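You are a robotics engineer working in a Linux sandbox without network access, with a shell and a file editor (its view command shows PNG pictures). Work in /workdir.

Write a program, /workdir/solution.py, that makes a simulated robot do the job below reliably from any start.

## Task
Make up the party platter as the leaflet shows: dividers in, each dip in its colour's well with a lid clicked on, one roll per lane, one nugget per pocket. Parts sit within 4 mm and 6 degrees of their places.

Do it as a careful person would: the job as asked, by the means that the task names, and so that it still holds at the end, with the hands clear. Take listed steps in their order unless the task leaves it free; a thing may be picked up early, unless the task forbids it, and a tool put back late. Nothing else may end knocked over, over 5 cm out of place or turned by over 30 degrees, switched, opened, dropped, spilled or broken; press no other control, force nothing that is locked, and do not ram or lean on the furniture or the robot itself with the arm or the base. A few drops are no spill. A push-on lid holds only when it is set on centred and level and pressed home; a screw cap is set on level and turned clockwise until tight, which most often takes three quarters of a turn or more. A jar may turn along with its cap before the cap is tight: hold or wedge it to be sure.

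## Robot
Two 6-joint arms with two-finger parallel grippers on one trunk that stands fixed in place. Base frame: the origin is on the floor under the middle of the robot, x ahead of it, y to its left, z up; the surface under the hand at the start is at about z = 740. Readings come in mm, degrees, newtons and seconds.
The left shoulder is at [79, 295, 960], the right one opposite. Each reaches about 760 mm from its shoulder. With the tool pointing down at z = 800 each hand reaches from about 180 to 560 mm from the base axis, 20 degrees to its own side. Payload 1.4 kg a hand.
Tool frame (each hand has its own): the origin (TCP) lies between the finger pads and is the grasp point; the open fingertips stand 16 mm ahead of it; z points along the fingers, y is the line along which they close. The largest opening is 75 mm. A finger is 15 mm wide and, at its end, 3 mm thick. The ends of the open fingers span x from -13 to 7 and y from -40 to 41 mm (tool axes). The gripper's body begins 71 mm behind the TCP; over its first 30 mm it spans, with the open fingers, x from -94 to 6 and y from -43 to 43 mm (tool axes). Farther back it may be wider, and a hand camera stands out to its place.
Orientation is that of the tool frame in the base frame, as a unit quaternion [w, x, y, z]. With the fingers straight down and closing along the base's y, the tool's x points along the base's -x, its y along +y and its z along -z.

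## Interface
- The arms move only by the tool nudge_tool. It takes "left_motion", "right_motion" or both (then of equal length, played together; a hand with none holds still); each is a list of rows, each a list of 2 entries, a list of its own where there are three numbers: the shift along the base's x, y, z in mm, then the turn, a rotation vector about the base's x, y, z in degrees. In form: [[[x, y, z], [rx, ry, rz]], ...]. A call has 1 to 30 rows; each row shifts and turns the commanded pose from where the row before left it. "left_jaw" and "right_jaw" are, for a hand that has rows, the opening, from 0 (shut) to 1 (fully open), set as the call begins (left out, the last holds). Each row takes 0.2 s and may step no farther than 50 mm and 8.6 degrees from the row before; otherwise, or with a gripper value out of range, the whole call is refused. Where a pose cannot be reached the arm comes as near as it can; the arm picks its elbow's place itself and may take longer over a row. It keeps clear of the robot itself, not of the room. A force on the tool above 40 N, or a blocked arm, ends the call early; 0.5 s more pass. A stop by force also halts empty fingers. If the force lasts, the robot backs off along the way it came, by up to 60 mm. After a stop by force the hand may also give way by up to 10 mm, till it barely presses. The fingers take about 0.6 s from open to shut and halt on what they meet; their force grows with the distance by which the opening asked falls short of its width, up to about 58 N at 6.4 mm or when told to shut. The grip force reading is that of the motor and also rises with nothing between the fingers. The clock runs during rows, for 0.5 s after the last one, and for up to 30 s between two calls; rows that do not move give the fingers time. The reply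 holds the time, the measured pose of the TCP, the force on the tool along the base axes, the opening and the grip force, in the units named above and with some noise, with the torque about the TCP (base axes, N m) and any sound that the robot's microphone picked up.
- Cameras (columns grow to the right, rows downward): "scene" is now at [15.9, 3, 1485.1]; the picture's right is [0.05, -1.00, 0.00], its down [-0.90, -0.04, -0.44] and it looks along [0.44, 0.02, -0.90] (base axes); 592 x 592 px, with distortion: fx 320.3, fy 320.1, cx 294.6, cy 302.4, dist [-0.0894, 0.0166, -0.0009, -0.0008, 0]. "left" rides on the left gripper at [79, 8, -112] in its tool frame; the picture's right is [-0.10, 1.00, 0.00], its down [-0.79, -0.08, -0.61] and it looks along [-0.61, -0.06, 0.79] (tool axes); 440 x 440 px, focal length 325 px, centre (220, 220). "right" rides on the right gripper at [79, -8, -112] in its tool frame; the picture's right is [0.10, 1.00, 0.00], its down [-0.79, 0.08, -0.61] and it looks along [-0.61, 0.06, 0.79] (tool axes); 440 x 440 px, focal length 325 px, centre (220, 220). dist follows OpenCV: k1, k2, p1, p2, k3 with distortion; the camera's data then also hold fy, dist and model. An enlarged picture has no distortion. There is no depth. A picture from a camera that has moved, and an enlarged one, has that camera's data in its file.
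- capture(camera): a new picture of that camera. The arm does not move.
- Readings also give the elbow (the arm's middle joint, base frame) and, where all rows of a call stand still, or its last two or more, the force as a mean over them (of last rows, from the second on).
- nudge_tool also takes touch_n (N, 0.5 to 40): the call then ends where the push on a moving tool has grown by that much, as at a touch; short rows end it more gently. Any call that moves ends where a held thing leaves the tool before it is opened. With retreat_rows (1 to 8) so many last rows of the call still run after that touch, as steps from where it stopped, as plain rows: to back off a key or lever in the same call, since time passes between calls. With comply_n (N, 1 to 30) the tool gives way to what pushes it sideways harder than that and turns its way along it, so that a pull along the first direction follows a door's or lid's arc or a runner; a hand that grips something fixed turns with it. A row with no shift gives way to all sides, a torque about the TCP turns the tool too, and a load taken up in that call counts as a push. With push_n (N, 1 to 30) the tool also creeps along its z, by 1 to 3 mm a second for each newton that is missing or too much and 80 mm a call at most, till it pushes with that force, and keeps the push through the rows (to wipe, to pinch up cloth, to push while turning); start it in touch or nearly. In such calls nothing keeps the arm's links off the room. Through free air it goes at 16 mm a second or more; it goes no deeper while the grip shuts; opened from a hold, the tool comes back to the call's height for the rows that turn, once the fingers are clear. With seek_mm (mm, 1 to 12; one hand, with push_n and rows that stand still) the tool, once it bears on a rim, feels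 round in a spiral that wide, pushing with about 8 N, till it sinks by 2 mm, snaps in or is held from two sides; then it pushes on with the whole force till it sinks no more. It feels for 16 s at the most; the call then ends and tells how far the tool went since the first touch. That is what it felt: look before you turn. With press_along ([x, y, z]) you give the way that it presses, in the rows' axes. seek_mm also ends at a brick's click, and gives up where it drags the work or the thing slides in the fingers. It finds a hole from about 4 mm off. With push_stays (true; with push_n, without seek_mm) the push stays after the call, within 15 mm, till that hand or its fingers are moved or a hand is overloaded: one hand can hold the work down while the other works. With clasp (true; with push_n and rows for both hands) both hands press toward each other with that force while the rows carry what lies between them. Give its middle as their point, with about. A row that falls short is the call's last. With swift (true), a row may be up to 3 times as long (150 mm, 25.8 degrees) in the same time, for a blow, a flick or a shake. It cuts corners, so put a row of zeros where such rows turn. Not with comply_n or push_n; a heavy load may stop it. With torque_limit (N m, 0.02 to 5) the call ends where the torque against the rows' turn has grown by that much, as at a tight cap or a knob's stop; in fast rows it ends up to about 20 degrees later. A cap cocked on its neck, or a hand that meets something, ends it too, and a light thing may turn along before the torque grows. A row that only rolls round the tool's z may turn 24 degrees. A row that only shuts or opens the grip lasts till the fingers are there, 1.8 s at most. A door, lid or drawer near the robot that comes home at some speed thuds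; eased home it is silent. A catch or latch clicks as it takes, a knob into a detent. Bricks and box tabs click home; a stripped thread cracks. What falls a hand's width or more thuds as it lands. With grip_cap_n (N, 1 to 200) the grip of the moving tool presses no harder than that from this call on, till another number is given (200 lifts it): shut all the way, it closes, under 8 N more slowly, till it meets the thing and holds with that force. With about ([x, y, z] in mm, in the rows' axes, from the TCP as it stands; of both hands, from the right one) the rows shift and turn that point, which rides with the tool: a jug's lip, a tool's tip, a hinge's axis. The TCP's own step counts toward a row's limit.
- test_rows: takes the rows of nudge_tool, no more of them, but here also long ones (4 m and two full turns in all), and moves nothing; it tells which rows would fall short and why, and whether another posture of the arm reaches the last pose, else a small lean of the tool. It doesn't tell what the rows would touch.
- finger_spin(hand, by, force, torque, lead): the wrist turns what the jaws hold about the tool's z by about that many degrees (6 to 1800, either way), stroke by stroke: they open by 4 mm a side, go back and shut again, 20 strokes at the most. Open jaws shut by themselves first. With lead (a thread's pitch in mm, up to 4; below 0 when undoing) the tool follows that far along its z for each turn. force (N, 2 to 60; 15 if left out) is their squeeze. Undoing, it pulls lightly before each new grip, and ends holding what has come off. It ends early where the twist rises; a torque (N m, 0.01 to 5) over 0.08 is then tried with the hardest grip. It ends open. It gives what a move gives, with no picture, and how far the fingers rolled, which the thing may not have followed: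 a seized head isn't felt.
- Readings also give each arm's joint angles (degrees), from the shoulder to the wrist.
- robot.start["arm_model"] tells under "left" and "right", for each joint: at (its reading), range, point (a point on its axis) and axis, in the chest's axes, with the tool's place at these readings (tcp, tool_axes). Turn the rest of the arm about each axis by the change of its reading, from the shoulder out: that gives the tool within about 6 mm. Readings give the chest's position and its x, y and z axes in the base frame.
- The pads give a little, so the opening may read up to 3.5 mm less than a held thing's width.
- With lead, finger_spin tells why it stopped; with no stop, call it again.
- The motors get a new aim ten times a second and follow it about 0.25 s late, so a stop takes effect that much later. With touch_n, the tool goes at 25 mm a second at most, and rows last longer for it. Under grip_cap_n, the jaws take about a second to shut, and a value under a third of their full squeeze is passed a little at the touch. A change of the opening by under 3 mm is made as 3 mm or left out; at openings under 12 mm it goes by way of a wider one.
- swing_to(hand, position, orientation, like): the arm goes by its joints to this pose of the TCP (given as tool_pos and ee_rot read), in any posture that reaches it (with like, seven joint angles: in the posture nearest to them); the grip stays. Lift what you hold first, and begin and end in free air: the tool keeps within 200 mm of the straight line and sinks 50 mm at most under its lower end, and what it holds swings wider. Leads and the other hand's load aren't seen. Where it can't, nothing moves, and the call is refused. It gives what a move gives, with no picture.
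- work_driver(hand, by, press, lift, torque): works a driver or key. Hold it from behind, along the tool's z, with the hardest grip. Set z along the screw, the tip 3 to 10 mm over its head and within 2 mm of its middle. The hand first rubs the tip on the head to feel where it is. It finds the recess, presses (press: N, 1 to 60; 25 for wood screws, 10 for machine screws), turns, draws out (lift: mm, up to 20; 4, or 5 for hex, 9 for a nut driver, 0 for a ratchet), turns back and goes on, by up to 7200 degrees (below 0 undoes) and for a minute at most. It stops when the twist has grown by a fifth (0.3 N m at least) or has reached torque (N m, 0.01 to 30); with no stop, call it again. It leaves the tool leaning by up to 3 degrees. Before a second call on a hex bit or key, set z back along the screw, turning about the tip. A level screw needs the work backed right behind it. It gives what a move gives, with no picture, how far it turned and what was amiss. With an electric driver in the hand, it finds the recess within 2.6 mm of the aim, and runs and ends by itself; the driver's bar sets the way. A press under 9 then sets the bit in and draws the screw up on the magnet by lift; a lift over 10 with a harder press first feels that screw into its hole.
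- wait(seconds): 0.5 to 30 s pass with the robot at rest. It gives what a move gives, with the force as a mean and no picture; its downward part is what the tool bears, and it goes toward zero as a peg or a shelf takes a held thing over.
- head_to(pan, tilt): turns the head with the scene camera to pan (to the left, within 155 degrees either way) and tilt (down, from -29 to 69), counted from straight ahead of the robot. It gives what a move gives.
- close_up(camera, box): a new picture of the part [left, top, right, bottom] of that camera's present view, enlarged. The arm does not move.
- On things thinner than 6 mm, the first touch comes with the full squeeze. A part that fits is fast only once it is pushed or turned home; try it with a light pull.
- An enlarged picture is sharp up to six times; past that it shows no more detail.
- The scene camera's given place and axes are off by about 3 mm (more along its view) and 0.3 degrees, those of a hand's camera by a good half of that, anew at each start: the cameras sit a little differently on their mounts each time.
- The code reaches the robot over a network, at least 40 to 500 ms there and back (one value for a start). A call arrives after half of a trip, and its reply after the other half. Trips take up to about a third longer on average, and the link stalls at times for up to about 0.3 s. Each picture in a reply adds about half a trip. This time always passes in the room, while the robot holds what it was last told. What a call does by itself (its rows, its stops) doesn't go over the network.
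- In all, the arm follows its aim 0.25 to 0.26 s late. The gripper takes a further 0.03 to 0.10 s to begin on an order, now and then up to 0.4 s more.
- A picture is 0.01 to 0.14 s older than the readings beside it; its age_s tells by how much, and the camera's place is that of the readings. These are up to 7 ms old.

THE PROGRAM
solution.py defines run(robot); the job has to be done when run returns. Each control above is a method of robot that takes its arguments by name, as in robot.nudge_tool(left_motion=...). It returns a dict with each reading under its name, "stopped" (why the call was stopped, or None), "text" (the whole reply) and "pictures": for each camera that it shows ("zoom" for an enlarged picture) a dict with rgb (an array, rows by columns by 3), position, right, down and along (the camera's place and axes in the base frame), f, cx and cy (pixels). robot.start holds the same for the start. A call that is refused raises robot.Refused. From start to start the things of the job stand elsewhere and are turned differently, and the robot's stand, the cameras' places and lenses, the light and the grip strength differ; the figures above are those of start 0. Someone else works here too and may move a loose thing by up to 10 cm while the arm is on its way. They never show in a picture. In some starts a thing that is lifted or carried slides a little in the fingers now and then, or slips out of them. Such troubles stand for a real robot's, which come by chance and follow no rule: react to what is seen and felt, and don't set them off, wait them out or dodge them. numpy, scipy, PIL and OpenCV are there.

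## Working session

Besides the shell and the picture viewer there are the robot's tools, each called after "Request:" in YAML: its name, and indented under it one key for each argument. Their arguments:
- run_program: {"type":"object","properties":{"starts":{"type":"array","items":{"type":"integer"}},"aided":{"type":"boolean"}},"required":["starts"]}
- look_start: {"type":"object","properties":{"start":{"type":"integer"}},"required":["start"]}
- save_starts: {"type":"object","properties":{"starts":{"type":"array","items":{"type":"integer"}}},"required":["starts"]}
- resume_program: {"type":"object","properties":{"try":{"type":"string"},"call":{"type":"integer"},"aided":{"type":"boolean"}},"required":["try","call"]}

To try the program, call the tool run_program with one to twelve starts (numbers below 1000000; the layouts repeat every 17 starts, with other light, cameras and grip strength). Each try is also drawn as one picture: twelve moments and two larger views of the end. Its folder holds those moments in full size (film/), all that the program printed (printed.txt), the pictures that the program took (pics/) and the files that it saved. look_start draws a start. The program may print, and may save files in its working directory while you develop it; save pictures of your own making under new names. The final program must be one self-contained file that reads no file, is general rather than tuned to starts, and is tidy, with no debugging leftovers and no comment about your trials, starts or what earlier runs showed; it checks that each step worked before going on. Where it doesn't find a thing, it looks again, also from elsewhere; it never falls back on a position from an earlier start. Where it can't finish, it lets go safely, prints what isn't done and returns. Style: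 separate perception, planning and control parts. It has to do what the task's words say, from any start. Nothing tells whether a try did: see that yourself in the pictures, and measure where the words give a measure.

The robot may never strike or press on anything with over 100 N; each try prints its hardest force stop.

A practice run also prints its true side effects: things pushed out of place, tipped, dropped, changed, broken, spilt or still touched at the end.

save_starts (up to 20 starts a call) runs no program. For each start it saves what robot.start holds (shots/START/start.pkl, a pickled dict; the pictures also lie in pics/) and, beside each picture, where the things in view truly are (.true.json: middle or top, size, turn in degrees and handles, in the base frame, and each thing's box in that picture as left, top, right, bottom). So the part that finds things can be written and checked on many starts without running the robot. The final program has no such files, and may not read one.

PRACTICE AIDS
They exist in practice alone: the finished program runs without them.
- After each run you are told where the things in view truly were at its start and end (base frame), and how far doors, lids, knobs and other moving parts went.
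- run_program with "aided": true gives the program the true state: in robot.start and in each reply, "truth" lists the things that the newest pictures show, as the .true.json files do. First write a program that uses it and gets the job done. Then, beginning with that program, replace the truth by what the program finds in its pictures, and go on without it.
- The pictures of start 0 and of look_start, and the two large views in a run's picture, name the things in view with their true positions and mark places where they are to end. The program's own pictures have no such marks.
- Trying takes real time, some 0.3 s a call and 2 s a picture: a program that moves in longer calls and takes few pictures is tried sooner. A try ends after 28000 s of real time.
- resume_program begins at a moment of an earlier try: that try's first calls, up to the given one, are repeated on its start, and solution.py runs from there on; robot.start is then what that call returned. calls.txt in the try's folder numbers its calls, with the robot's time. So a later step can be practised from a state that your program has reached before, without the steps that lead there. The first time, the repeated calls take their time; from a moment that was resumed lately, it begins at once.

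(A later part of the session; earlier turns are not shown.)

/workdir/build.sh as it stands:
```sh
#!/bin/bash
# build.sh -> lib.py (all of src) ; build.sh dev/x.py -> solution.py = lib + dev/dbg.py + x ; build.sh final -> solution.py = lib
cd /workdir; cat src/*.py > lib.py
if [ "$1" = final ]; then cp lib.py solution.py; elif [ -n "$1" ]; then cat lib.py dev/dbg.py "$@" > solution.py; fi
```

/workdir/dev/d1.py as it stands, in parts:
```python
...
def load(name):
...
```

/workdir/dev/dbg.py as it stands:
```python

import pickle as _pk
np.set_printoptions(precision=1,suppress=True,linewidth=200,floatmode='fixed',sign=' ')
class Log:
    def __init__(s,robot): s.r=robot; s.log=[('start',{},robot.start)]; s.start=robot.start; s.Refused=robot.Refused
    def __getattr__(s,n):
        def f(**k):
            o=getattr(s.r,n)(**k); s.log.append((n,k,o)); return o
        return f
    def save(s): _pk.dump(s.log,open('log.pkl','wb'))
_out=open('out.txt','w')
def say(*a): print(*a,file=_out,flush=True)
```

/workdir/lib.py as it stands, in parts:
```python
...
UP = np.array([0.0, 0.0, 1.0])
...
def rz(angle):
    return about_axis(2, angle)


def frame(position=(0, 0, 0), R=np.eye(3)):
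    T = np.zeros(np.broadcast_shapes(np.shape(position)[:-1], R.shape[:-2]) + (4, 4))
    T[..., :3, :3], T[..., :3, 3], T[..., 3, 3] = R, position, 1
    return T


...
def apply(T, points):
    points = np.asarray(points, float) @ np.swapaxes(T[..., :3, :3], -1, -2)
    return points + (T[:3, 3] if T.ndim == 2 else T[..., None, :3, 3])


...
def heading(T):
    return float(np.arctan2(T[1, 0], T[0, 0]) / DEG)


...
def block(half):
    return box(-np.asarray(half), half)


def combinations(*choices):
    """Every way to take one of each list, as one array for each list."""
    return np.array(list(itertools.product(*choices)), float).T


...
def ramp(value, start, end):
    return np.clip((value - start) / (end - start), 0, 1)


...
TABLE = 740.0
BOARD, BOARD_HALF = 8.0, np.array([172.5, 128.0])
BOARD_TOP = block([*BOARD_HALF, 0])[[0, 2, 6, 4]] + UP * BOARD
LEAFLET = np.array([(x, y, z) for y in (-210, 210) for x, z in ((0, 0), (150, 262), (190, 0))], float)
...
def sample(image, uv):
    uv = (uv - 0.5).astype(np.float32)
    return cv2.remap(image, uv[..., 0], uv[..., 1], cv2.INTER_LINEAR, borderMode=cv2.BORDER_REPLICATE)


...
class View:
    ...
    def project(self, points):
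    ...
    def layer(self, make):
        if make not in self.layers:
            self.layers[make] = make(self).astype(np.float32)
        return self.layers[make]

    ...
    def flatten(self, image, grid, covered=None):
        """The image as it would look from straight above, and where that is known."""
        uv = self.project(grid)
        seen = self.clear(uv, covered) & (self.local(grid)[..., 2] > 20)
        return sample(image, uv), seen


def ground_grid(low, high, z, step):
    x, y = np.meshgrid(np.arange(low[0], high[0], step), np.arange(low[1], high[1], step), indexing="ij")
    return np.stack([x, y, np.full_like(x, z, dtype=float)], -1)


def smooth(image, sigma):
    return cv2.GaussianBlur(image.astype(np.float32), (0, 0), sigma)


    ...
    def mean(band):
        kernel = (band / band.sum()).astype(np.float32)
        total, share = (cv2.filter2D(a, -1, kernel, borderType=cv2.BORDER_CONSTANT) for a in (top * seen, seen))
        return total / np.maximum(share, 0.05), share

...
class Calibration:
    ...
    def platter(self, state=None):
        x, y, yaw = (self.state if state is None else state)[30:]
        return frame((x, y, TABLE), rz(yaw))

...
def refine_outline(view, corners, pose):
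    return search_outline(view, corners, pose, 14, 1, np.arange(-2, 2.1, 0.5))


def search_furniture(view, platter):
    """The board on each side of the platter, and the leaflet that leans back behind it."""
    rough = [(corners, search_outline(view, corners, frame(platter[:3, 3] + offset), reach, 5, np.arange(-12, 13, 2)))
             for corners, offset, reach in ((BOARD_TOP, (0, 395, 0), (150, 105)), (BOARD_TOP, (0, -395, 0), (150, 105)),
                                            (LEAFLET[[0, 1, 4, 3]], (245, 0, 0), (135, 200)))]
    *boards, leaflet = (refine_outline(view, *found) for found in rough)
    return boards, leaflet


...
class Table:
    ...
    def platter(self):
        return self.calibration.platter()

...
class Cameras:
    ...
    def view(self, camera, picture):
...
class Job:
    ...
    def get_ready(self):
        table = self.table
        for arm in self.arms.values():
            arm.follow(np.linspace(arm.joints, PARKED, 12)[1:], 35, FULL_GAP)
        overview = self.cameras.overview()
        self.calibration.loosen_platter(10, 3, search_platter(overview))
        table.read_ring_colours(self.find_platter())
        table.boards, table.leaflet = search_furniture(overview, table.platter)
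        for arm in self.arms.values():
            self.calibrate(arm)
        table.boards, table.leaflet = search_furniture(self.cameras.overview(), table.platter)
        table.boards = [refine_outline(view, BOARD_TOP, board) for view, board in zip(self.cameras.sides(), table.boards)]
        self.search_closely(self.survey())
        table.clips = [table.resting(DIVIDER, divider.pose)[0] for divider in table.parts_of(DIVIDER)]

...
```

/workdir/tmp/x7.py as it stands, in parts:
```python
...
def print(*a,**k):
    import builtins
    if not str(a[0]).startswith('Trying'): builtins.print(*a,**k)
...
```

View /workdir/tmp/a.png

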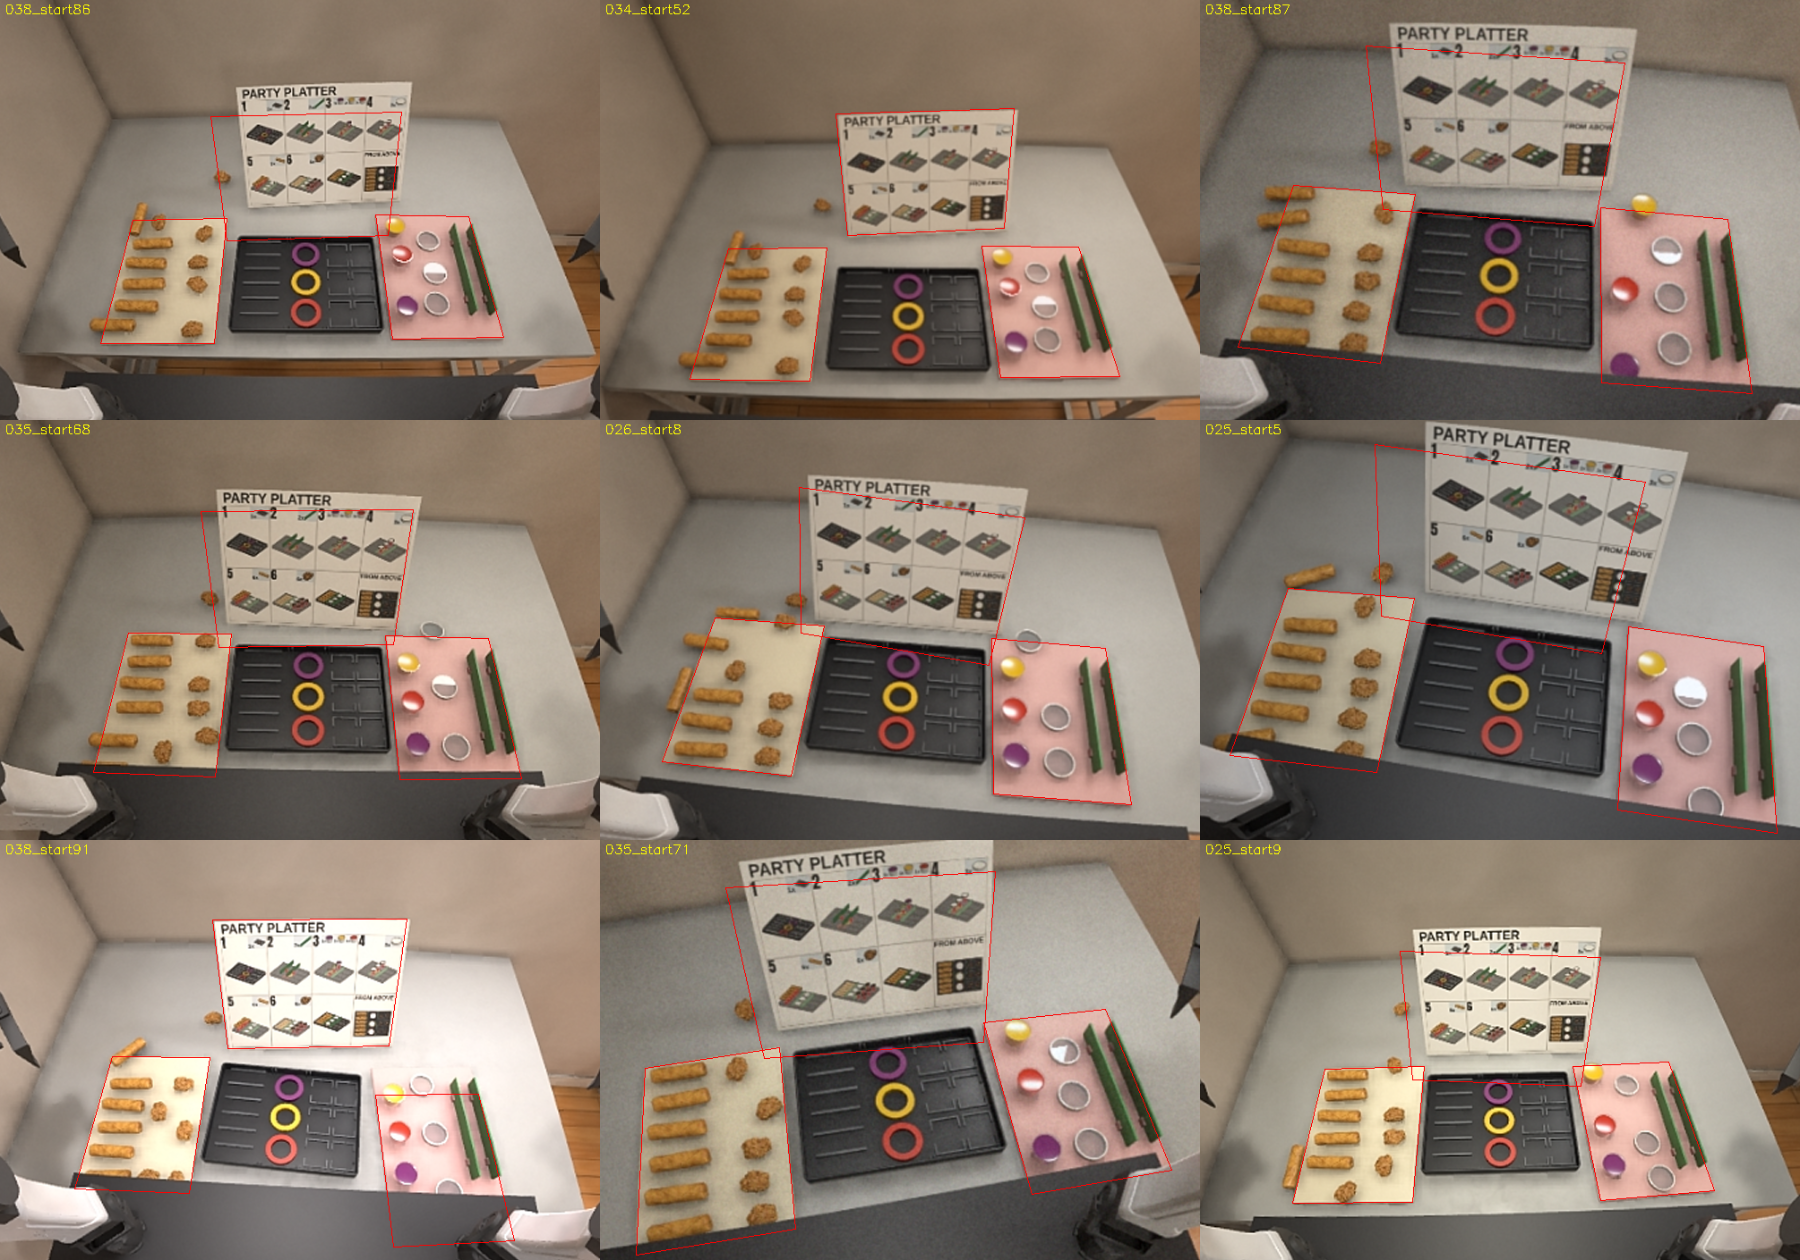

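```bash
cd /workdir/dev; cat > f3.py <<'EOF'
from r import *
D=pickle.load(open('/workdir/tmp/furn.pkl','rb'))
u,w=np.meshgrid(np.arange(240,-240,-1.),np.linspace(1.1,-.1,362))
face=np.stack([150*w,u,262*w],-1)
good=[n for n,d in D.items() if d['start']%17 in (4,7,10,11,12,13,14,15,16,6)]
acc=[]
for n in good:
    d=D[n]; v=d['second']; im=sample(v.rgb.astype(np.float32),v.project(apply(d['world'][1],face)))
    acc.append(im/np.percentile(im,80)*220)
m=np.median(acc,0)
tiles=[m]+acc[:5]
cv2.imwrite('/workdir/tmp/a.png',np.vstack([np.hstack(tiles[i:i+3]) for i in (0,3)]).clip(0,255).astype(np.uint8)[...,::-1])
pickle.dump(m,open('/workdir/tmp/face.pkl','wb'))
for l in range(17):
    rows=[np.r_[(d['world'][1][:2,3]-d['platter'][:2,3]),heading(d['world'][1]),d['world'][0][0][:2,3]-d['platter'][:2,3],heading(d['world'][0][0]),d['world'][0][1][:2,3]-d['platter'][:2,3],heading(d['world'][0][1]),heading(d['platter'])] for d in D.values() if d['start']%17==l]
    print(l,np.median(rows,0).round())
EOF
python3 f3.py
```

```text
0 [ 198.0   -5.0   -2.0   -6.0  313.0    0.0   -4.0 -314.0    0.0   -0.0]
1 [ 258.0  -50.0    4.0   18.0  332.0    2.0   36.0 -317.0    0.0    0.0]
2 [ 210.0    5.0    4.0   -6.0  312.0    0.0   -3.0 -315.0    0.0    0.0]
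3 [ 183.0  -13.0   -1.0  -23.0  322.0    0.0  -35.0 -325.0   -1.0   -0.0]
4 [ 240.0   71.0   -6.0   17.0  366.0    2.0   21.0 -334.0    1.0    2.0]
5 [ 192.0  -10.0    0.0  -10.0  327.0    4.0    5.0 -329.0    0.0    1.0]
6 [ 210.0  -49.0    4.0  -19.0  325.0    2.0  -13.0 -346.0    4.0   -3.0]
7 [ 180.0   -1.0    2.0  -27.0  338.0   -0.0  -18.0 -327.0    0.0   -1.0]
8 [ 175.0    4.0   -0.0   -7.0  313.0    0.0   -6.0 -315.0    0.0   -0.0]
9 [ 200.0  -22.0   -1.0  -12.0  313.0    0.0  -13.0 -327.0    2.0    0.0]
10 [ 210.0    3.0   -1.0   -9.0  313.0    0.0  -16.0 -325.0    0.0    0.0]
11 [ 230.0   50.0   -0.0   -1.0  323.0   -2.0    9.0 -334.0    0.0    1.0]
12 [ 162.0  -27.0    6.0  -65.0  320.0    0.0  -49.0 -324.0    0.0    1.0]
13 [ 191.0   59.0   -3.0  -40.0  340.0    1.0  -24.0 -321.0    0.0    1.0]
14 [ 201.0    8.0   -3.0  -15.0  334.0    2.0   -7.0 -338.0    0.0    5.0]
15 [ 200.0  -21.0    1.0   -8.0  313.0    0.0  -23.0 -332.0    2.0    0.0]
16 [ 175.0  -23.0    0.0  -43.0  335.0    5.0  -49.0 -324.0    2.0    2.0]
```

View /workdir/tmp/a.png

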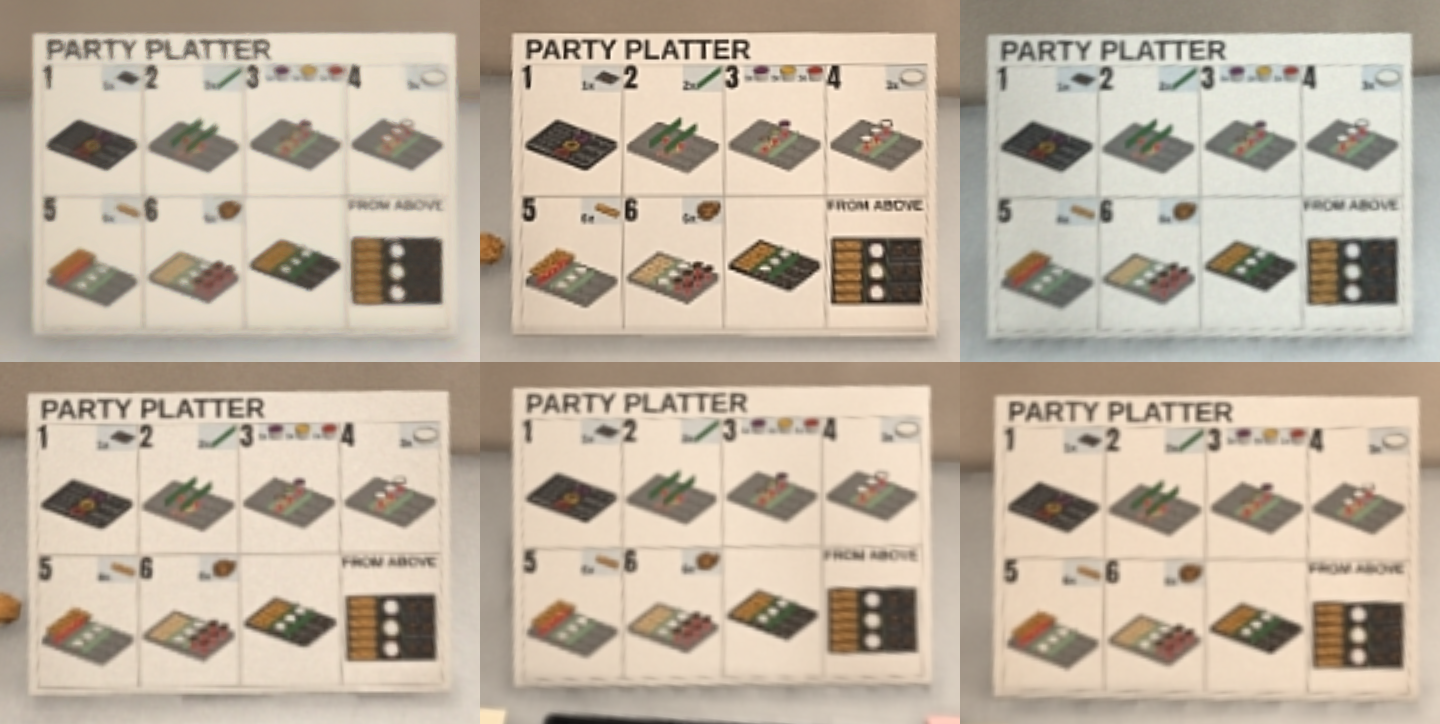

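```bash
cd /workdir; cp -r src tmp/src_038; cat > src/57_furniture.py <<'EOF'
def edge_strength(view):
    light = np.log(smooth(view.rgb, 0.8) + 10)
    light = np.dstack([light[..., 1], 2 * (light[..., :2] - light[..., 1:])])
    slope = np.sqrt(sum((d ** 2).sum(-1) for d in np.gradient(light, axis=(0, 1))))
    return np.where(view.covered_by_robot, 0.3, ramp(slope, 0.01, 0.05))


def ink(view):
    light = smooth(view.rgb[..., 1], 1.0)
    return ramp(light / (cv2.dilate(light, np.ones((25, 25))) + 1), 0.85, 0.55)


class Pattern:
    """Points of a thing that stands on the table, with how much of a picture's layer each should show."""

    def __init__(self, layer, points, weights):
        self.layer, self.points, self.weights = layer, points, weights

    def search(self, view, middle, reach, step, turns):
        """The pose, within a reach of another, at which the pattern lies best on a picture."""
        places = ground_grid(middle[:2, 3] - reach, middle[:2, 3] + reach, TABLE, step).reshape(-1, 1, 3)
        turned = middle[:3, :3] @ rz(turns)
        scores = np.array([sample(view.layer(self.layer), view.project(places + self.points @ R.T)) @ self.weights
                           for R in turned])
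        turn, place = np.unravel_index(scores.argmax(), scores.shape)
        return frame(places[place, 0], turned[turn])

    def refine(self, view, pose):
        return self.search(view, pose, 14, 1, np.arange(-2, 2.1, 0.5))


def board_pattern():
    outline = np.vstack([np.linspace(a, b, 16)[1:-1] for a, b in zip(BOARD_TOP, np.roll(BOARD_TOP, 1, 0))])
    return Pattern(edge_strength, outline, np.ones(len(outline)))


def leaflet_pattern():
    """The leaflet's face bears two rows of four drawings, each shaped like a diamond."""
    across, up = combinations(np.arange(-187, 188, 17), np.arange(0.06, 0.8, 0.047))
    drawn = abs(across % 102 - 51) / 48 + abs(up % 0.425 - 0.2) / 0.095 < 1
    return Pattern(ink, np.c_[up * LEAFLET[1, 0], across, up * LEAFLET[1, 2]], drawn - drawn.mean())


BOARD_PATTERN, LEAFLET_PATTERN = board_pattern(), leaflet_pattern()


def search_furniture(view, platter):
    """The board on each side of the platter, and the leaflet that leans back behind it."""
    found = []
    for pattern, offset, reach, step in ((BOARD_PATTERN, (0, 380, 0), (130, 95), 5), (BOARD_PATTERN, (0, -380, 0), (130, 95), 5),
                                         (LEAFLET_PATTERN, (250, 0, 0), (130, 200), 10)):
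        rough = pattern.search(view, frame(platter[:3, 3] + offset), reach, step, np.arange(-12, 13, 2))
        found.append(pattern.refine(view, rough))
    return found[:2], found[2]
EOF
python3 - <<'EOF'
import sys; sys.path[:0]=['dev']; from ed import *
sub('90',"[refine_outline(view, BOARD_TOP, board) for view","[BOARD_PATTERN.refine(view, board) for view")
EOF
./build.sh; cd dev; cat > f4.py <<'EOF'
from r import *
import collections,time
D=pickle.load(open('/workdir/tmp/furn.pkl','rb'))
by=collections.defaultdict(list); t=time.time(); res={}
for n,d in D.items():
    for k in ('first','second'):
        v=d[k]; v.rgb=v.rgb.astype(np.float32)
        b,l=search_furniture(v,d['platter']); v.layers={}
        if k=='second':
            for s in d['sides']: s.rgb=s.rgb.astype(np.float32)
            b=[BOARD_PATTERN.refine(s,x) for s,x in zip(d['sides'],b)]
            for s in d['sides']: s.layers={}; s.rgb=None
            res[n]=(b,l)
        v.rgb=None
        by[d['start']%17].append((n+k[0],np.r_[l[:2,3],heading(l),b[0][:2,3],b[1][:2,3]]))
print((time.time()-t)/len(D)/2)
pickle.dump(res,open('/workdir/tmp/furn_res.pkl','wb'))
for l in sorted(by):
    a=np.array([x[1] for x in by[l]]); m=np.median(a,0)
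    print(l,len(a),m.round(),'maxdev',abs(a-m).max(0).round(),[(x[0],(r-m).round()) for x,r in zip(by[l],a) if abs(r-m).max()>20])
EOF
timeout 570 python3 f4.py
```

```text
0.7443440556526184
0 12 [ 549.0  -30.0   -1.0  343.0  296.0  345.0 -332.0] maxdev [ 10.0   6.0   1.0   6.0   6.0  10.0   5.0] []
1 12 [ 666.0  -70.0    6.0  427.0  317.0  445.0 -331.0] maxdev [  5.0   9.0   1.0   4.0  10.0   5.0   9.0] []
2 12 [ 562.0   30.0    4.0  348.0  346.0  350.0 -282.0] maxdev [  3.0   5.0   1.0   5.0   4.0  19.0   5.0] []
3 6 [ 563.0  -90.0   -0.0  346.0  247.0  330.0 -400.0] maxdev [ 6.0  4.0  1.0  4.0  7.0  7.0  7.0] []
4 6 [ 559.0   87.0   -4.0  336.0  386.0  339.0 -314.0] maxdev [ 10.0   5.0   2.0  11.0   4.0   9.0   5.0] []
5 12 [ 541.0   31.0    2.0  353.0  377.0  348.0 -280.0] maxdev [  6.0  10.0   1.0  24.0   9.0   3.0   5.0] [('025_start5s', array([ -1.0,   1.0,  -0.0, -22.0,  -1.0,  -1.0,  -0.0])), ('026_start5s', array([ -0.0,   1.0,  -0.0, -23.0,  -2.0,  -1.0,  -1.0])), ('028_start39s', array([-2.0,  1.0, -1.0, 24.0,  2.0, -3.0,  0.0])), ('033_start39s', array([-4.0, -2.0,  0.0, 24.0,  2.0, -3.0, -0.0])), ('034_start56s', array([-1.0, -0.0,  0.0, 23.0,  2.0, -2.0, -0.0])), ('038_start90s', array([-1.0,  0.0,  0.0, 24.0,  1.0, -0.0, -1.0]))]
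6 8 [ 556.0   -9.0    5.0  328.0  370.0  334.0 -301.0] maxdev [  7.0   6.0   1.0  42.0   7.0  78.0   8.0] [('027_start23f', array([  5.0,   6.0,   0.0,  42.0,   7.0,   1.0,   0.0])), ('038_start91f', array([ -7.0,   2.0,   0.0,  -4.0,   5.0, -69.0,  -5.0])), ('038_start91s', array([ -2.0,  -0.0,   1.0,  -2.0,   0.0, -78.0,  -6.0]))]
7 10 [ 660.0  -60.0    5.0  438.0  285.0  447.0 -381.0] maxdev [ 5.0  2.0  1.0  4.0  2.0  2.0  2.0] []
8 34 [ 591.0   31.0    2.0  393.0  347.0  396.0 -281.0] maxdev [ 11.0   9.0   1.0   9.0   7.0   7.0   7.0] []
9 10 [ 610.0  -46.0    2.0  391.0  297.0  389.0 -342.0] maxdev [ 7.0  7.0  1.0  5.0  5.0  4.0  7.0] []
10 10 [ 658.0   28.0    0.0  441.0  347.0  432.0 -291.0] maxdev [ 4.0  4.0  1.0  2.0  4.0  5.0  3.0] []
11 6 [ 616.0   36.0    0.0  387.0  316.0  396.0 -342.0] maxdev [ 3.0  2.0  1.0  5.0  4.0  3.0  3.0] []
12 2 [ 618.0  -49.0    7.0  377.0  300.0  393.0 -344.0] maxdev [ 2.0  2.0  0.0  0.0  2.0  0.0  3.0] []
13 4 [ 612.0   74.0   -2.0  380.0  361.0  394.0 -301.0] maxdev [ 8.0  3.0  1.0  5.0  2.0  6.0  3.0] []
14 4 [ 551.0  109.0   -2.0  341.0  442.0  347.0 -230.0] maxdev [ 4.0  4.0  1.0  7.0  3.0  3.0  5.0] []
15 4 [ 652.0  -96.0    3.0  443.0  244.0  428.0 -401.0] maxdev [ 17.0   3.0   0.0  10.0   6.0   8.0   5.0] []
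16 4 [ 548.0   -3.0    2.0  335.0  365.0  329.0 -294.0] maxdev [  4.0   1.0   1.0   3.0   2.0  38.0   4.0] [('028_start50f', array([ 1.0, -1.0,  0.0,  2.0, -2.0, 38.0,  2.0]))]
```

```bash
cd /workdir/dev; cat > f5.py <<'EOF'
from r import *
D=pickle.load(open('/workdir/tmp/furn.pkl','rb')); res=pickle.load(open('/workdir/tmp/furn_res.pkl','rb'))
ims=[]
for name in sys.argv[1:]:
    d=D[name]; v=d['second']; rgb=v.rgb; v.rgb=rgb.astype(np.float32)
    for im in (rgb,np.dstack([edge_strength(v)*255]*3).astype(np.uint8)):
        im=cv2.resize(im,None,fx=1.5,fy=1.5,interpolation=cv2.INTER_CUBIC)
        for pts in [apply(res[name][1],LEAFLET[[0,1,4,3]])]+[apply(b,BOARD_TOP) for b in res[name][0]]:
            cv2.polylines(im,[(v.project(pts)*1.5).astype(np.int32)],True,(255,0,0),1)
        im=im[150:620,110:780].copy(); cv2.putText(im,name,(5,15),0,.5,(255,255,0)); ims.append(im)
cv2.imwrite('/workdir/tmp/a.png',np.vstack([np.hstack(ims[i:i+2]) for i in range(0,len(ims),2)])[...,::-1])
EOF
python3 f5.py 038_start90 038_start91
```

```text
(no output)
```

View /workdir/tmp/a.png

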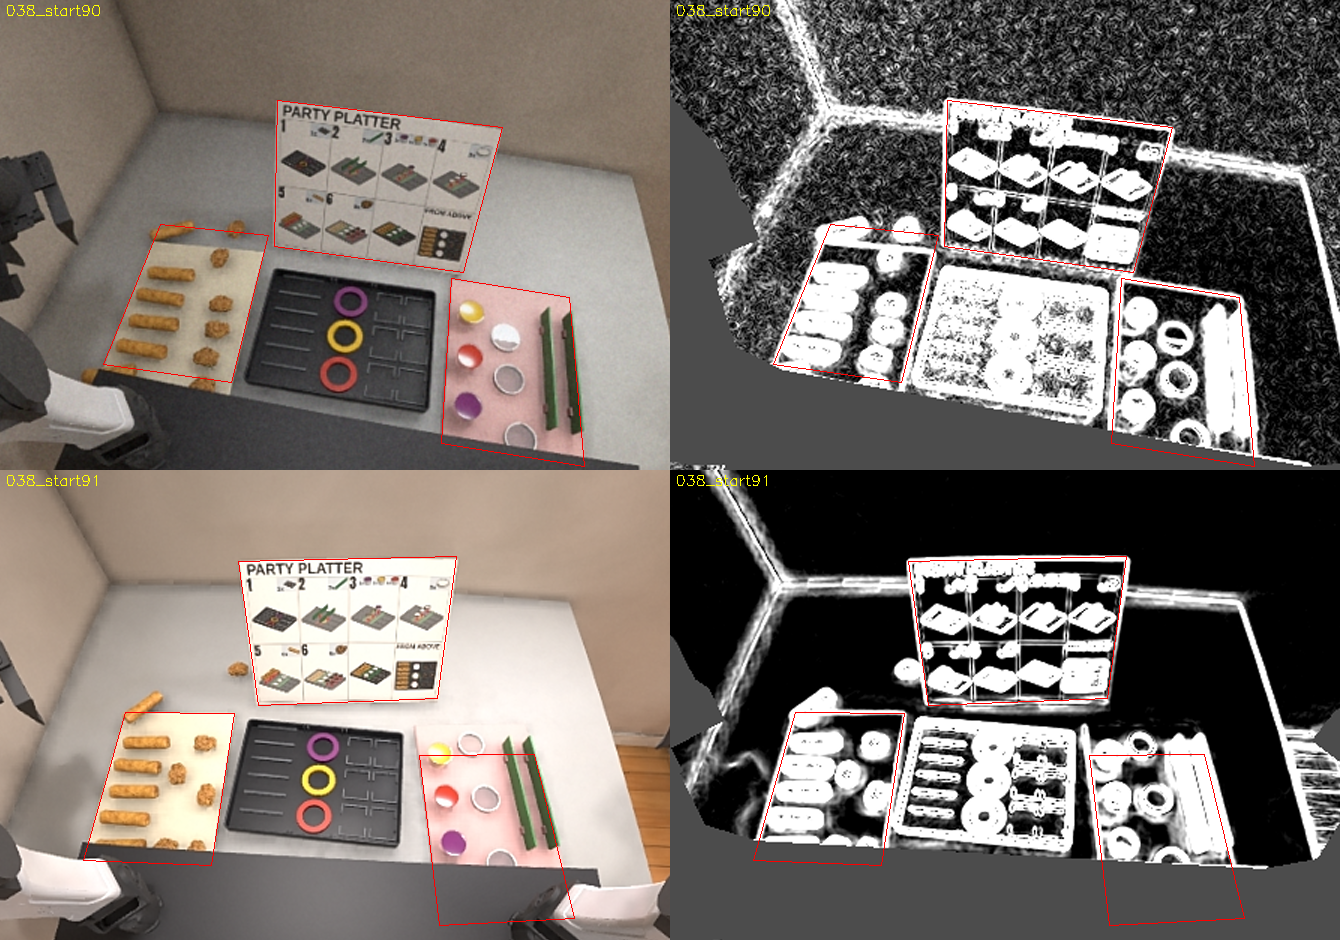

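```bash
cd /workdir/dev; cat > f6.py <<'EOF'
from r import *
import collections,time
D=pickle.load(open('/workdir/tmp/furn.pkl','rb')); res=pickle.load(open('/workdir/tmp/furn_res.pkl','rb'))
ref={l:np.median([np.r_[d['world'][0][0][:2,3],d['world'][0][1][:2,3]] for d in D.values() if d['start']%17==l],0) for l in range(17)}
def ring(grow):
    c=block([*(BOARD_HALF+grow),0])[[0,2,6,4]]+UP*BOARD
    return np.vstack([np.linspace(a,b,16)[1:-1] for a,b in zip(c,np.roll(c,1,0))])
def mk(cov,lo,hi,sg):
    def es(view):
        light = np.log(smooth(view.rgb, sg) + 10)
        light = np.dstack([light[..., 1], 2 * (light[..., :2] - light[..., 1:])])
        slope = np.sqrt(sum((d ** 2).sum(-1) for d in np.gradient(light, axis=(0, 1))))
        return np.where(view.covered_by_robot, cov, ramp(slope, lo, hi))
    return es
def pat(layer,spec): return Pattern(layer,np.vstack([ring(g) for g,w in spec]),np.repeat([w for g,w in spec],56))
opts={'a':pat(mk(.3,.01,.05,.8),[(0,1),(11,-.6),(-11,-.4)]),
      'b':pat(mk(.3,.01,.05,.8),[(0,1),(11,-.5),(30,-.25),(-11,-.25)]),
      'c':pat(mk(.3,.005,.035,1.),[(0,1),(12,-.5),(30,-.25),(-12,-.25)]),
      'd':pat(mk(.3,.01,.05,.8),[(0,1),(12,-.7)])}
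for key,p in opts.items():
    bad=[];dev=[]
    for n,d in D.items():
        for k in ('first','second'):
            v=d[k]; u=v.rgb; v.rgb=u.astype(np.float32)
            b=[p.refine(v,p.search(v,frame(d['platter'][:3,3]+(0,s*380,0)),(130,95),5,np.arange(-6,7,2))) for s in (1,-1)]
            v.layers={}; v.rgb=u
            e=np.r_[b[0][:2,3],b[1][:2,3]]-ref[d['start']%17]; dev.append(abs(e))
            if abs(e).max()>14: bad.append((n+k[0],e.round()))
    print(key,np.mean(dev,0).round(1),len(bad),bad[:10],flush=True)
EOF
timeout 570 python3 f6.py
```

```text
a [ 4.1  2.2  3.4  2.9] 13 [('027_start24f', array([-38.0,   2.0,   2.0,   2.0])), ('028_start24f', array([-37.0,   2.0,  -0.0,   1.0])), ('028_start36s', array([ 1.0,  0.0, 19.0, -2.0])), ('028_start50f', array([  6.0,   1.0,  41.0,   0.0])), ('028_start50s', array([ 3.0,  1.0, 42.0, -1.0])), ('033_start24f', array([-37.0,   2.0,   2.0,   2.0])), ('033_start36s', array([ 1.0,  0.0, 19.0, -2.0])), ('034_start53f', array([ 3.0, -2.0, 18.0, -7.0])), ('034_start57f', array([46.0, -5.0,  3.0, -7.0])), ('035_start66f', array([ 12.0,  -1.0,  10.0, -26.0]))]
b [ 5.0  2.3  4.1  2.8] 18 [('025_start2f', array([ 4.0, -1.0, 18.0, -9.0])), ('025_start6s', array([ 44.0,   1.0,   2.0,   0.0])), ('027_start19f', array([-2.0,  3.0, 19.0,  0.0])), ('027_start19s', array([-1.0,  2.0, 19.0, -1.0])), ('027_start23f', array([ 45.0,   7.0,   3.0,   2.0])), ('027_start23s', array([ 45.0,   1.0,   2.0,   2.0])), ('028_start36s', array([ 1.0,  1.0, 19.0, -2.0])), ('028_start50f', array([  6.0,   1.0,  41.0,   0.0])), ('028_start50s', array([  4.0,   1.0,  42.0,   0.0])), ('033_start36s', array([ 1.0,  1.0, 19.0, -2.0]))]
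c [ 10.9   2.8   4.9   4.7] 43 [('025_start2f', array([ 3.0, -2.0, 18.0, -9.0])), ('025_start6f', array([45.0,  1.0,  2.0, -2.0])), ('025_start6s', array([46.0,  1.0,  2.0, -3.0])), ('027_start19f', array([-1.0,  3.0, 20.0,  0.0])), ('027_start19s', array([-1.0,  2.0, 20.0, -2.0])), ('027_start23f', array([ 46.0,   7.0,   4.0,   3.0])), ('027_start23s', array([ 46.0,   1.0,   2.0,   2.0])), ('027_start27f', array([-66.0,   5.0,   3.0,  -5.0])), ('027_start27s', array([-65.0,   3.0,   3.0,  -5.0])), ('027_start32f', array([  6.0,  -3.0,  -0.0, -18.0]))]
d [ 7.0  2.4  5.1  3.0] 28 [('025_start0f', array([ 9.0,  4.0, 25.0, -1.0])), ('025_start1f', array([-53.0,   7.0,  -1.0,   4.0])), ('025_start2f', array([ 6.0, -4.0, 18.0, -9.0])), ('025_start6f', array([42.0,  1.0,  2.0, -1.0])), ('025_start6s', array([42.0,  1.0,  2.0, -2.0])), ('026_start1f', array([-53.0,   7.0,  -1.0,   4.0])), ('027_start19f', array([-0.0,  2.0, 19.0,  0.0])), ('027_start19s', array([-0.0,  2.0, 19.0, -1.0])), ('027_start21f', array([72.0,  6.0,  1.0, -0.0])), ('027_start23f', array([ 44.0,   7.0,   4.0,   2.0]))]
```

```bash
cd /workdir/dev; cat > f6.py <<'EOF'
from r import *
import collections,time
D=pickle.load(open('/workdir/tmp/furn.pkl','rb')); res=pickle.load(open('/workdir/tmp/furn_res.pkl','rb'))
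ref={l:np.median([np.r_[d['world'][0][0][:2,3],d['world'][0][1][:2,3]] for d in D.values() if d['start']%17==l],0) for l in range(17)}
def ring(grow):
    c=block([*(BOARD_HALF+grow),0])[[0,2,6,4]]+UP*BOARD
    return np.vstack([np.linspace(a,b,22)[1:-1] for a,b in zip(c,np.roll(c,1,0))])
def tint(view):
    light=np.log(smooth(view.rgb,1.0)+10); return np.where(view.covered_by_robot|(light[...,0]<3.8),np.nan,light[...,0]-light[...,2])
def search(view,middle,reach,step,turns,off,prof):
    pts=np.vstack([ring(-off),ring(off)])
    places = ground_grid(middle[:2, 3] - reach, middle[:2, 3] + reach, TABLE, step).reshape(-1, 1, 3)
    turned = middle[:3, :3] @ rz(turns); sc=[]
    for R in turned:
        a,b=np.split(sample(view.layer(tint), view.project(places + pts @ R.T)),2,1)
        sc.append(np.interp(np.nan_to_num(a-b),*prof).sum(1))
    sc=np.array(sc); turn, place = np.unravel_index(sc.argmax(), sc.shape)
    return frame(places[place, 0], turned[turn])
opts={'a':(6,((0,.08,.3,.45),(0,1,1,0))),'b':(6,((-.05,.08,.3,.45),(-.6,1,1,0))),'c':(8,((0.01,.1,.3,.45),(0,1,1,0)))}
for key,p in opts.items():
    bad=[];dev=[]
    for n,d in D.items():
        for k in ('first','second'):
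            v=d[k]; u=v.rgb; v.rgb=u.astype(np.float32)
            b=[search(v,frame(d['platter'][:3,3]+(0,s*380,0)),(130,95),5,np.arange(-6,7,2),*p) for s in (1,-1)]
            v.layers={}; v.rgb=u
            e=np.r_[b[0][:2,3],b[1][:2,3]]-ref[d['start']%17]; dev.append(e)
            if abs(e).max()>14: bad.append((n+k[0],e.round()))
    print(key,np.mean(dev,0).round(1),np.std(dev,0).round(1),len(bad),bad[:10],flush=True)
EOF
timeout 570 python3 f6.py
```

```text
a [ 4.0 -0.8  0.6  0.8] [ 12.7   3.8   7.1   3.2] 8 [('027_start19f', array([-0.0,  3.0, 27.0,  5.0])), ('027_start19s', array([-5.0,  3.0, 27.0,  5.0])), ('028_start39s', array([65.0,  3.0, -1.0, -1.0])), ('033_start39s', array([65.0,  3.0, -1.0, -1.0])), ('034_start56s', array([66.0,  3.0, -5.0, -1.0])), ('038_start90s', array([67.0,  8.0,  1.0, -1.0])), ('038_start91f', array([-57.0,   5.0, -48.0,   6.0])), ('038_start91s', array([-57.0,  -5.0, -43.0,   6.0]))]
b [ 5.1 -0.7  0.5  0.8] [ 15.4   3.8   7.1   3.1] 13 [('027_start19f', array([-5.0, -2.0, 27.0,  5.0])), ('028_start39f', array([ 70.0,  13.0,   9.0,   4.0])), ('028_start39s', array([65.0,  3.0, -1.0, -1.0])), ('033_start39f', array([ 70.0,  13.0,   9.0,   4.0])), ('033_start39s', array([65.0,  3.0, -1.0, -1.0])), ('034_start56s', array([66.0,  3.0, -5.0, -1.0])), ('034_start59f', array([27.0, -3.0,  1.0, -5.0])), ('036_start59f', array([27.0, -3.0,  1.0, -5.0])), ('037_start110f', array([38.0, -3.0,  6.0, -1.0])), ('037_start59f', array([27.0, -3.0,  1.0, -5.0]))]
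c [ 3.1  0.8  0.4  0.7] [ 7.7  3.2  6.9  3.3] 5 [('025_start0f', array([ 16.0,   2.0,  10.0,   5.0])), ('027_start19f', array([-0.0,  3.0, 32.0,  5.0])), ('035_start65f', array([15.0, -4.0,  2.0, -2.0])), ('038_start91f', array([-57.0,   5.0, -48.0,   6.0])), ('038_start91s', array([-52.0,   0.0, -43.0,   6.0]))]
```

```bash
cd /workdir/dev; cat > f7.py <<'EOF'
from r import *
D=pickle.load(open('/workdir/tmp/furn.pkl','rb'))
ims=[]
for name in ('038_start90','038_start91','027_start19','028_start50','034_start59','025_start5'):
    d=D[name]; v=d['second']; v.rgb=v.rgb.astype(np.float32)
    g=ground_grid((120,-700),(800,700),TABLE+BOARD,2.2)[::-1,::-1]
    top,seen=v.flatten(v.rgb,g,v.covered_by_robot)
    light=np.log(smooth(top,1.2)+10); t=(light[...,0]-light[...,2])
    t=t-np.median(t[:90][seen[:90]])
    im=cv2.applyColorMap(((t+.1)/.5*255).clip(0,255).astype(np.uint8),cv2.COLORMAP_JET)[...,::-1]*seen[...,None]
    ims.append(np.hstack([top.astype(np.uint8),im]))
cv2.imwrite('/workdir/tmp/a.png',np.vstack(ims)[...,::-1])
EOF
python3 f7.py
```

```text
(no output)
```

View /workdir/tmp/a.png

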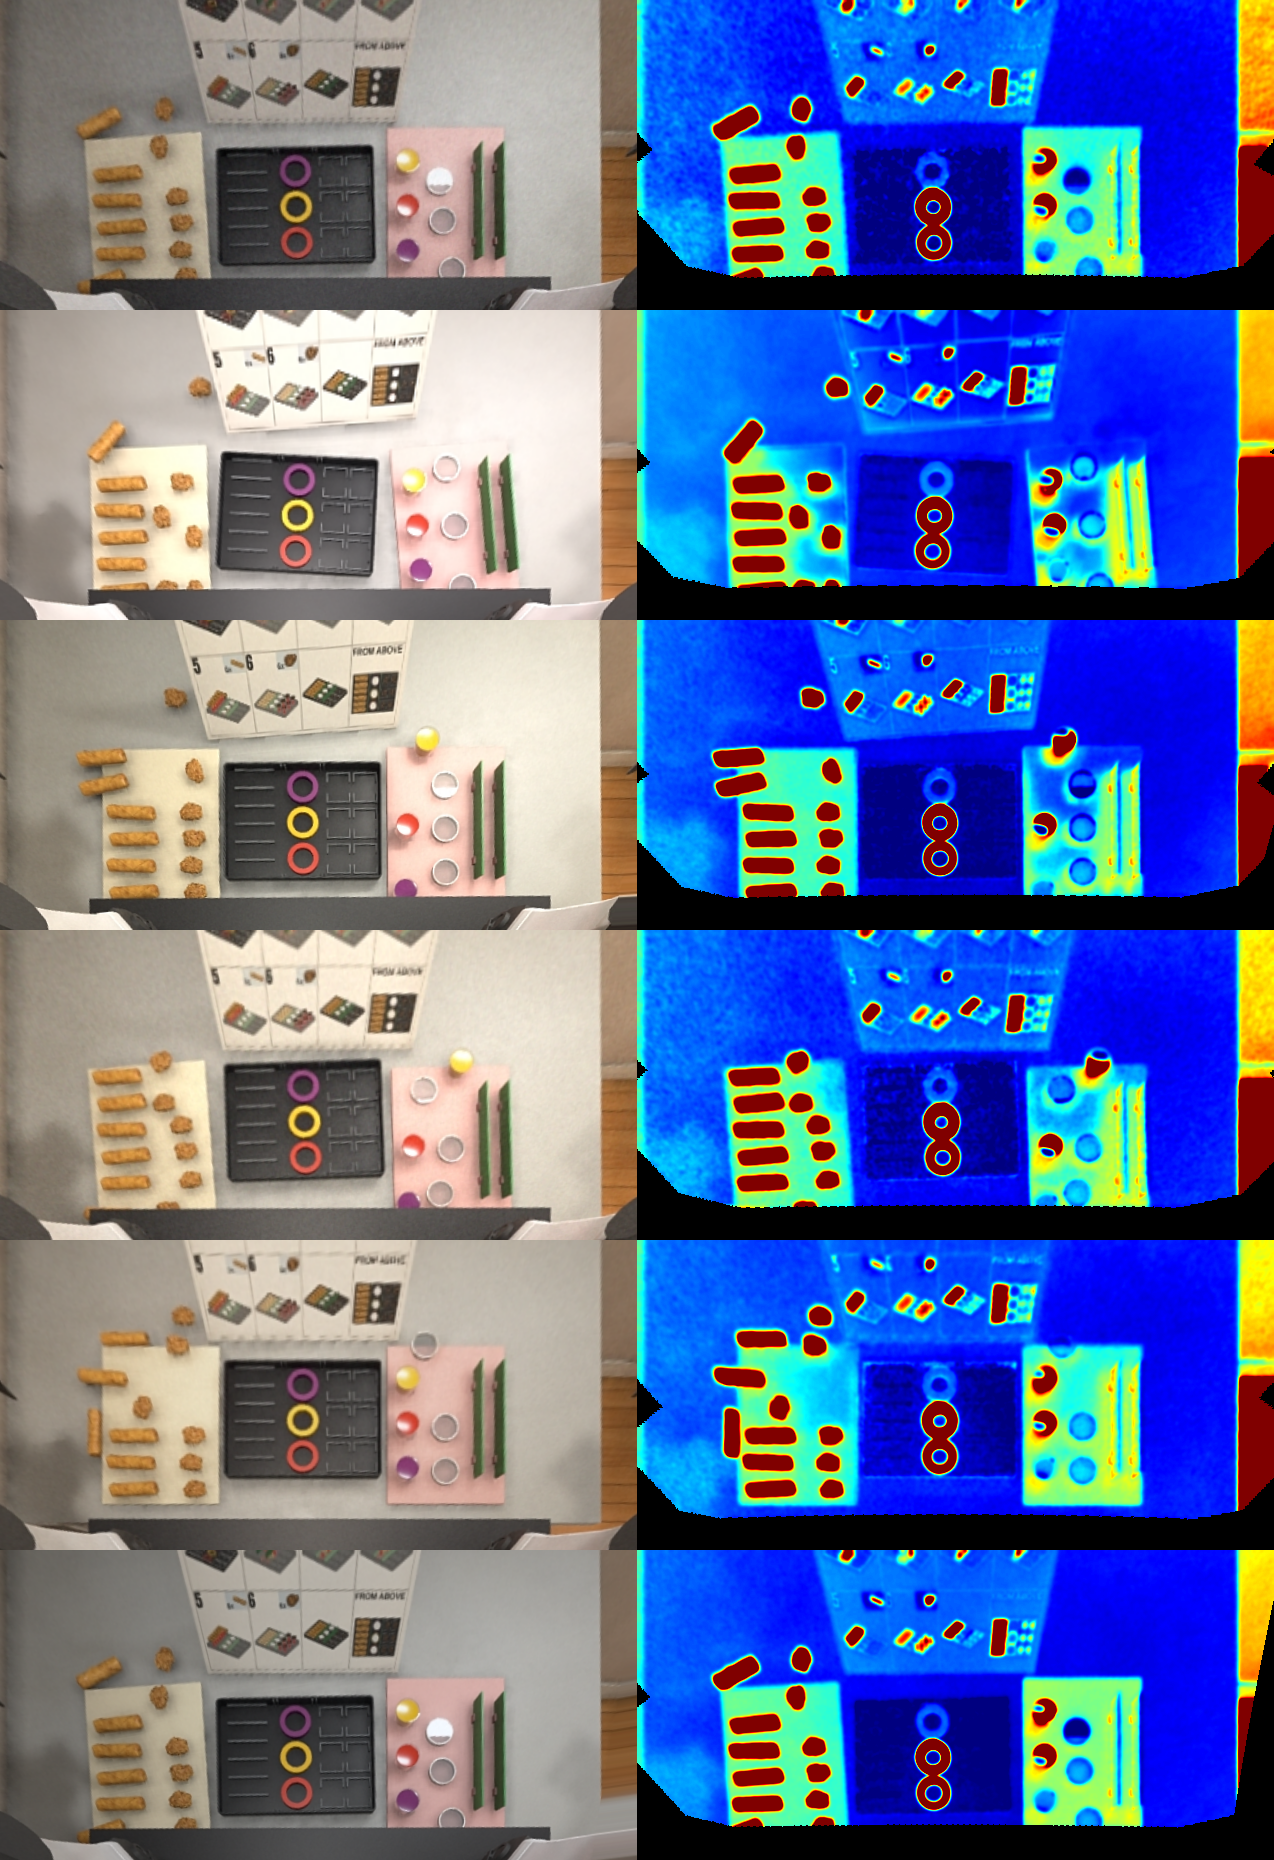

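```bash
cd /workdir/dev; cat > f6.py <<'EOF'
from r import *
import collections,time
D=pickle.load(open('/workdir/tmp/furn.pkl','rb')); res=pickle.load(open('/workdir/tmp/furn_res.pkl','rb'))
ref={l:np.median([np.r_[d['world'][0][0][:2,3],d['world'][0][1][:2,3]] for d in D.values() if d['start']%17==l],0) for l in range(17)}
def ring(grow):
    c=block([*(BOARD_HALF+grow),0])[[0,2,6,4]]+UP*BOARD
    return np.vstack([np.linspace(a,b,16)[1:-1] for a,b in zip(c,np.roll(c,1,0))])
def mk(lo,hi,cov,food):
    def tint(view):
        light=np.log(smooth(view.rgb,1.0)+10); t=light[...,0]-light[...,2]
        t=t-np.median(sample(t,view.project(ground_grid((600,-500),(760,500),TABLE,20))))
        return np.where(view.covered_by_robot,cov,np.interp(t,(lo,hi,.33,.45),(0,1,1,food)))
    return tint
def pat(layer,spec): return Pattern(layer,np.vstack([ring(g) for g,w in spec]),np.repeat([w for g,w in spec],56))
S=[(-6,1),(-20,1),(-36,1),(6,-1),(20,-1),(36,-1)]
opts={'a':pat(mk(0,.15,.4,.5),S),'b':pat(mk(0,.15,.4,.5),S[:2]+S[3:5]),'c':pat(mk(0,.2,.3,.6),S), 'd':pat(mk(0,.15,.4,.5),S[:3])}
for key,p in opts.items():
    bad=[];dev=[]
    for n,d in D.items():
        for k in ('first','second'):
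            v=d[k]; u=v.rgb; v.rgb=u.astype(np.float32)
            b=[p.search(v,frame(d['platter'][:3,3]+(0,s*380,0)),(130,95),5,np.arange(-6,7,2)) for s in (1,-1)]
            v.layers={}; v.rgb=u
            e=np.r_[b[0][:2,3],b[1][:2,3]]-ref[d['start']%17]; dev.append(e)
            if abs(e).max()>14: bad.append((n+k[0],e.round()))
    print(key,np.mean(dev,0).round(1),np.std(dev,0).round(1),len(bad),bad[:10],flush=True)
EOF
timeout 570 python3 f6.py
```

```text
a [ 3.7  0.8 -0.4  1.4] [ 6.4  3.6  7.4  3.1] 11 [('027_start19f', array([-0.0, -2.0, 17.0,  5.0])), ('027_start19s', array([-0.0,  3.0, 17.0,  5.0])), ('027_start26f', array([16.0,  7.0, -3.0,  2.0])), ('028_start50f', array([ 23.0,   5.0,  19.0,   4.0])), ('028_start50s', array([ 23.0,   5.0,  19.0,   4.0])), ('033_start36f', array([16.0,  2.0, -2.0, -0.0])), ('035_start65f', array([10.0,  1.0, 17.0, -2.0])), ('035_start67f', array([23.0, -0.0, 19.0, -1.0])), ('035_start67s', array([18.0, -0.0, 19.0,  4.0])), ('038_start91f', array([ 28.0,  10.0, -48.0,   1.0]))]
b [ 2.0  1.6 -0.9  2.2] [ 6.5  3.4  7.2  3.1] 8 [('027_start19f', array([-0.0, -2.0, 17.0,  5.0])), ('027_start19s', array([-0.0,  3.0, 17.0,  5.0])), ('028_start50f', array([ 23.0,   5.0,  19.0,   4.0])), ('028_start50s', array([ 23.0,   5.0,  19.0,   4.0])), ('035_start65f', array([10.0,  1.0, 17.0, -2.0])), ('035_start67f', array([23.0, -0.0,  4.0, -1.0])), ('038_start91f', array([ 38.0,  10.0, -53.0,   1.0])), ('038_start91s', array([ 33.0,   5.0, -43.0,   1.0]))]
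c [ 7.4  1.1  0.4  0.6] [ 8.5  4.0  7.9  3.2] 19 [('025_start2s', array([16.0, -3.0,  3.0, -1.0])), ('025_start6f', array([34.0, -0.0,  3.0,  1.0])), ('025_start6s', array([34.0, -0.0,  3.0,  1.0])), ('027_start19f', array([-0.0,  3.0, 17.0,  5.0])), ('027_start19s', array([-0.0,  3.0, 17.0,  5.0])), ('027_start23f', array([ 34.0,  10.0,  22.0,   1.0])), ('027_start23s', array([ 34.0,   0.0,   7.0,   1.0])), ('028_start36f', array([16.0,  2.0, -2.0, -0.0])), ('028_start50f', array([ 23.0,  10.0,  19.0,   4.0])), ('028_start50s', array([ 33.0,   5.0,  19.0,   4.0]))]
d [ 0.3  1.7 -2.4  0.7] [ 12.2   3.5   7.0   3.7] 4 [('027_start19f', array([-15.0,   3.0,  17.0,   5.0])), ('027_start19s', array([-15.0,   3.0,   2.0,   5.0])), ('038_start91f', array([-97.0,   5.0, -53.0,   1.0])), ('038_start91s', array([-97.0,   0.0, -48.0,   1.0]))]
```

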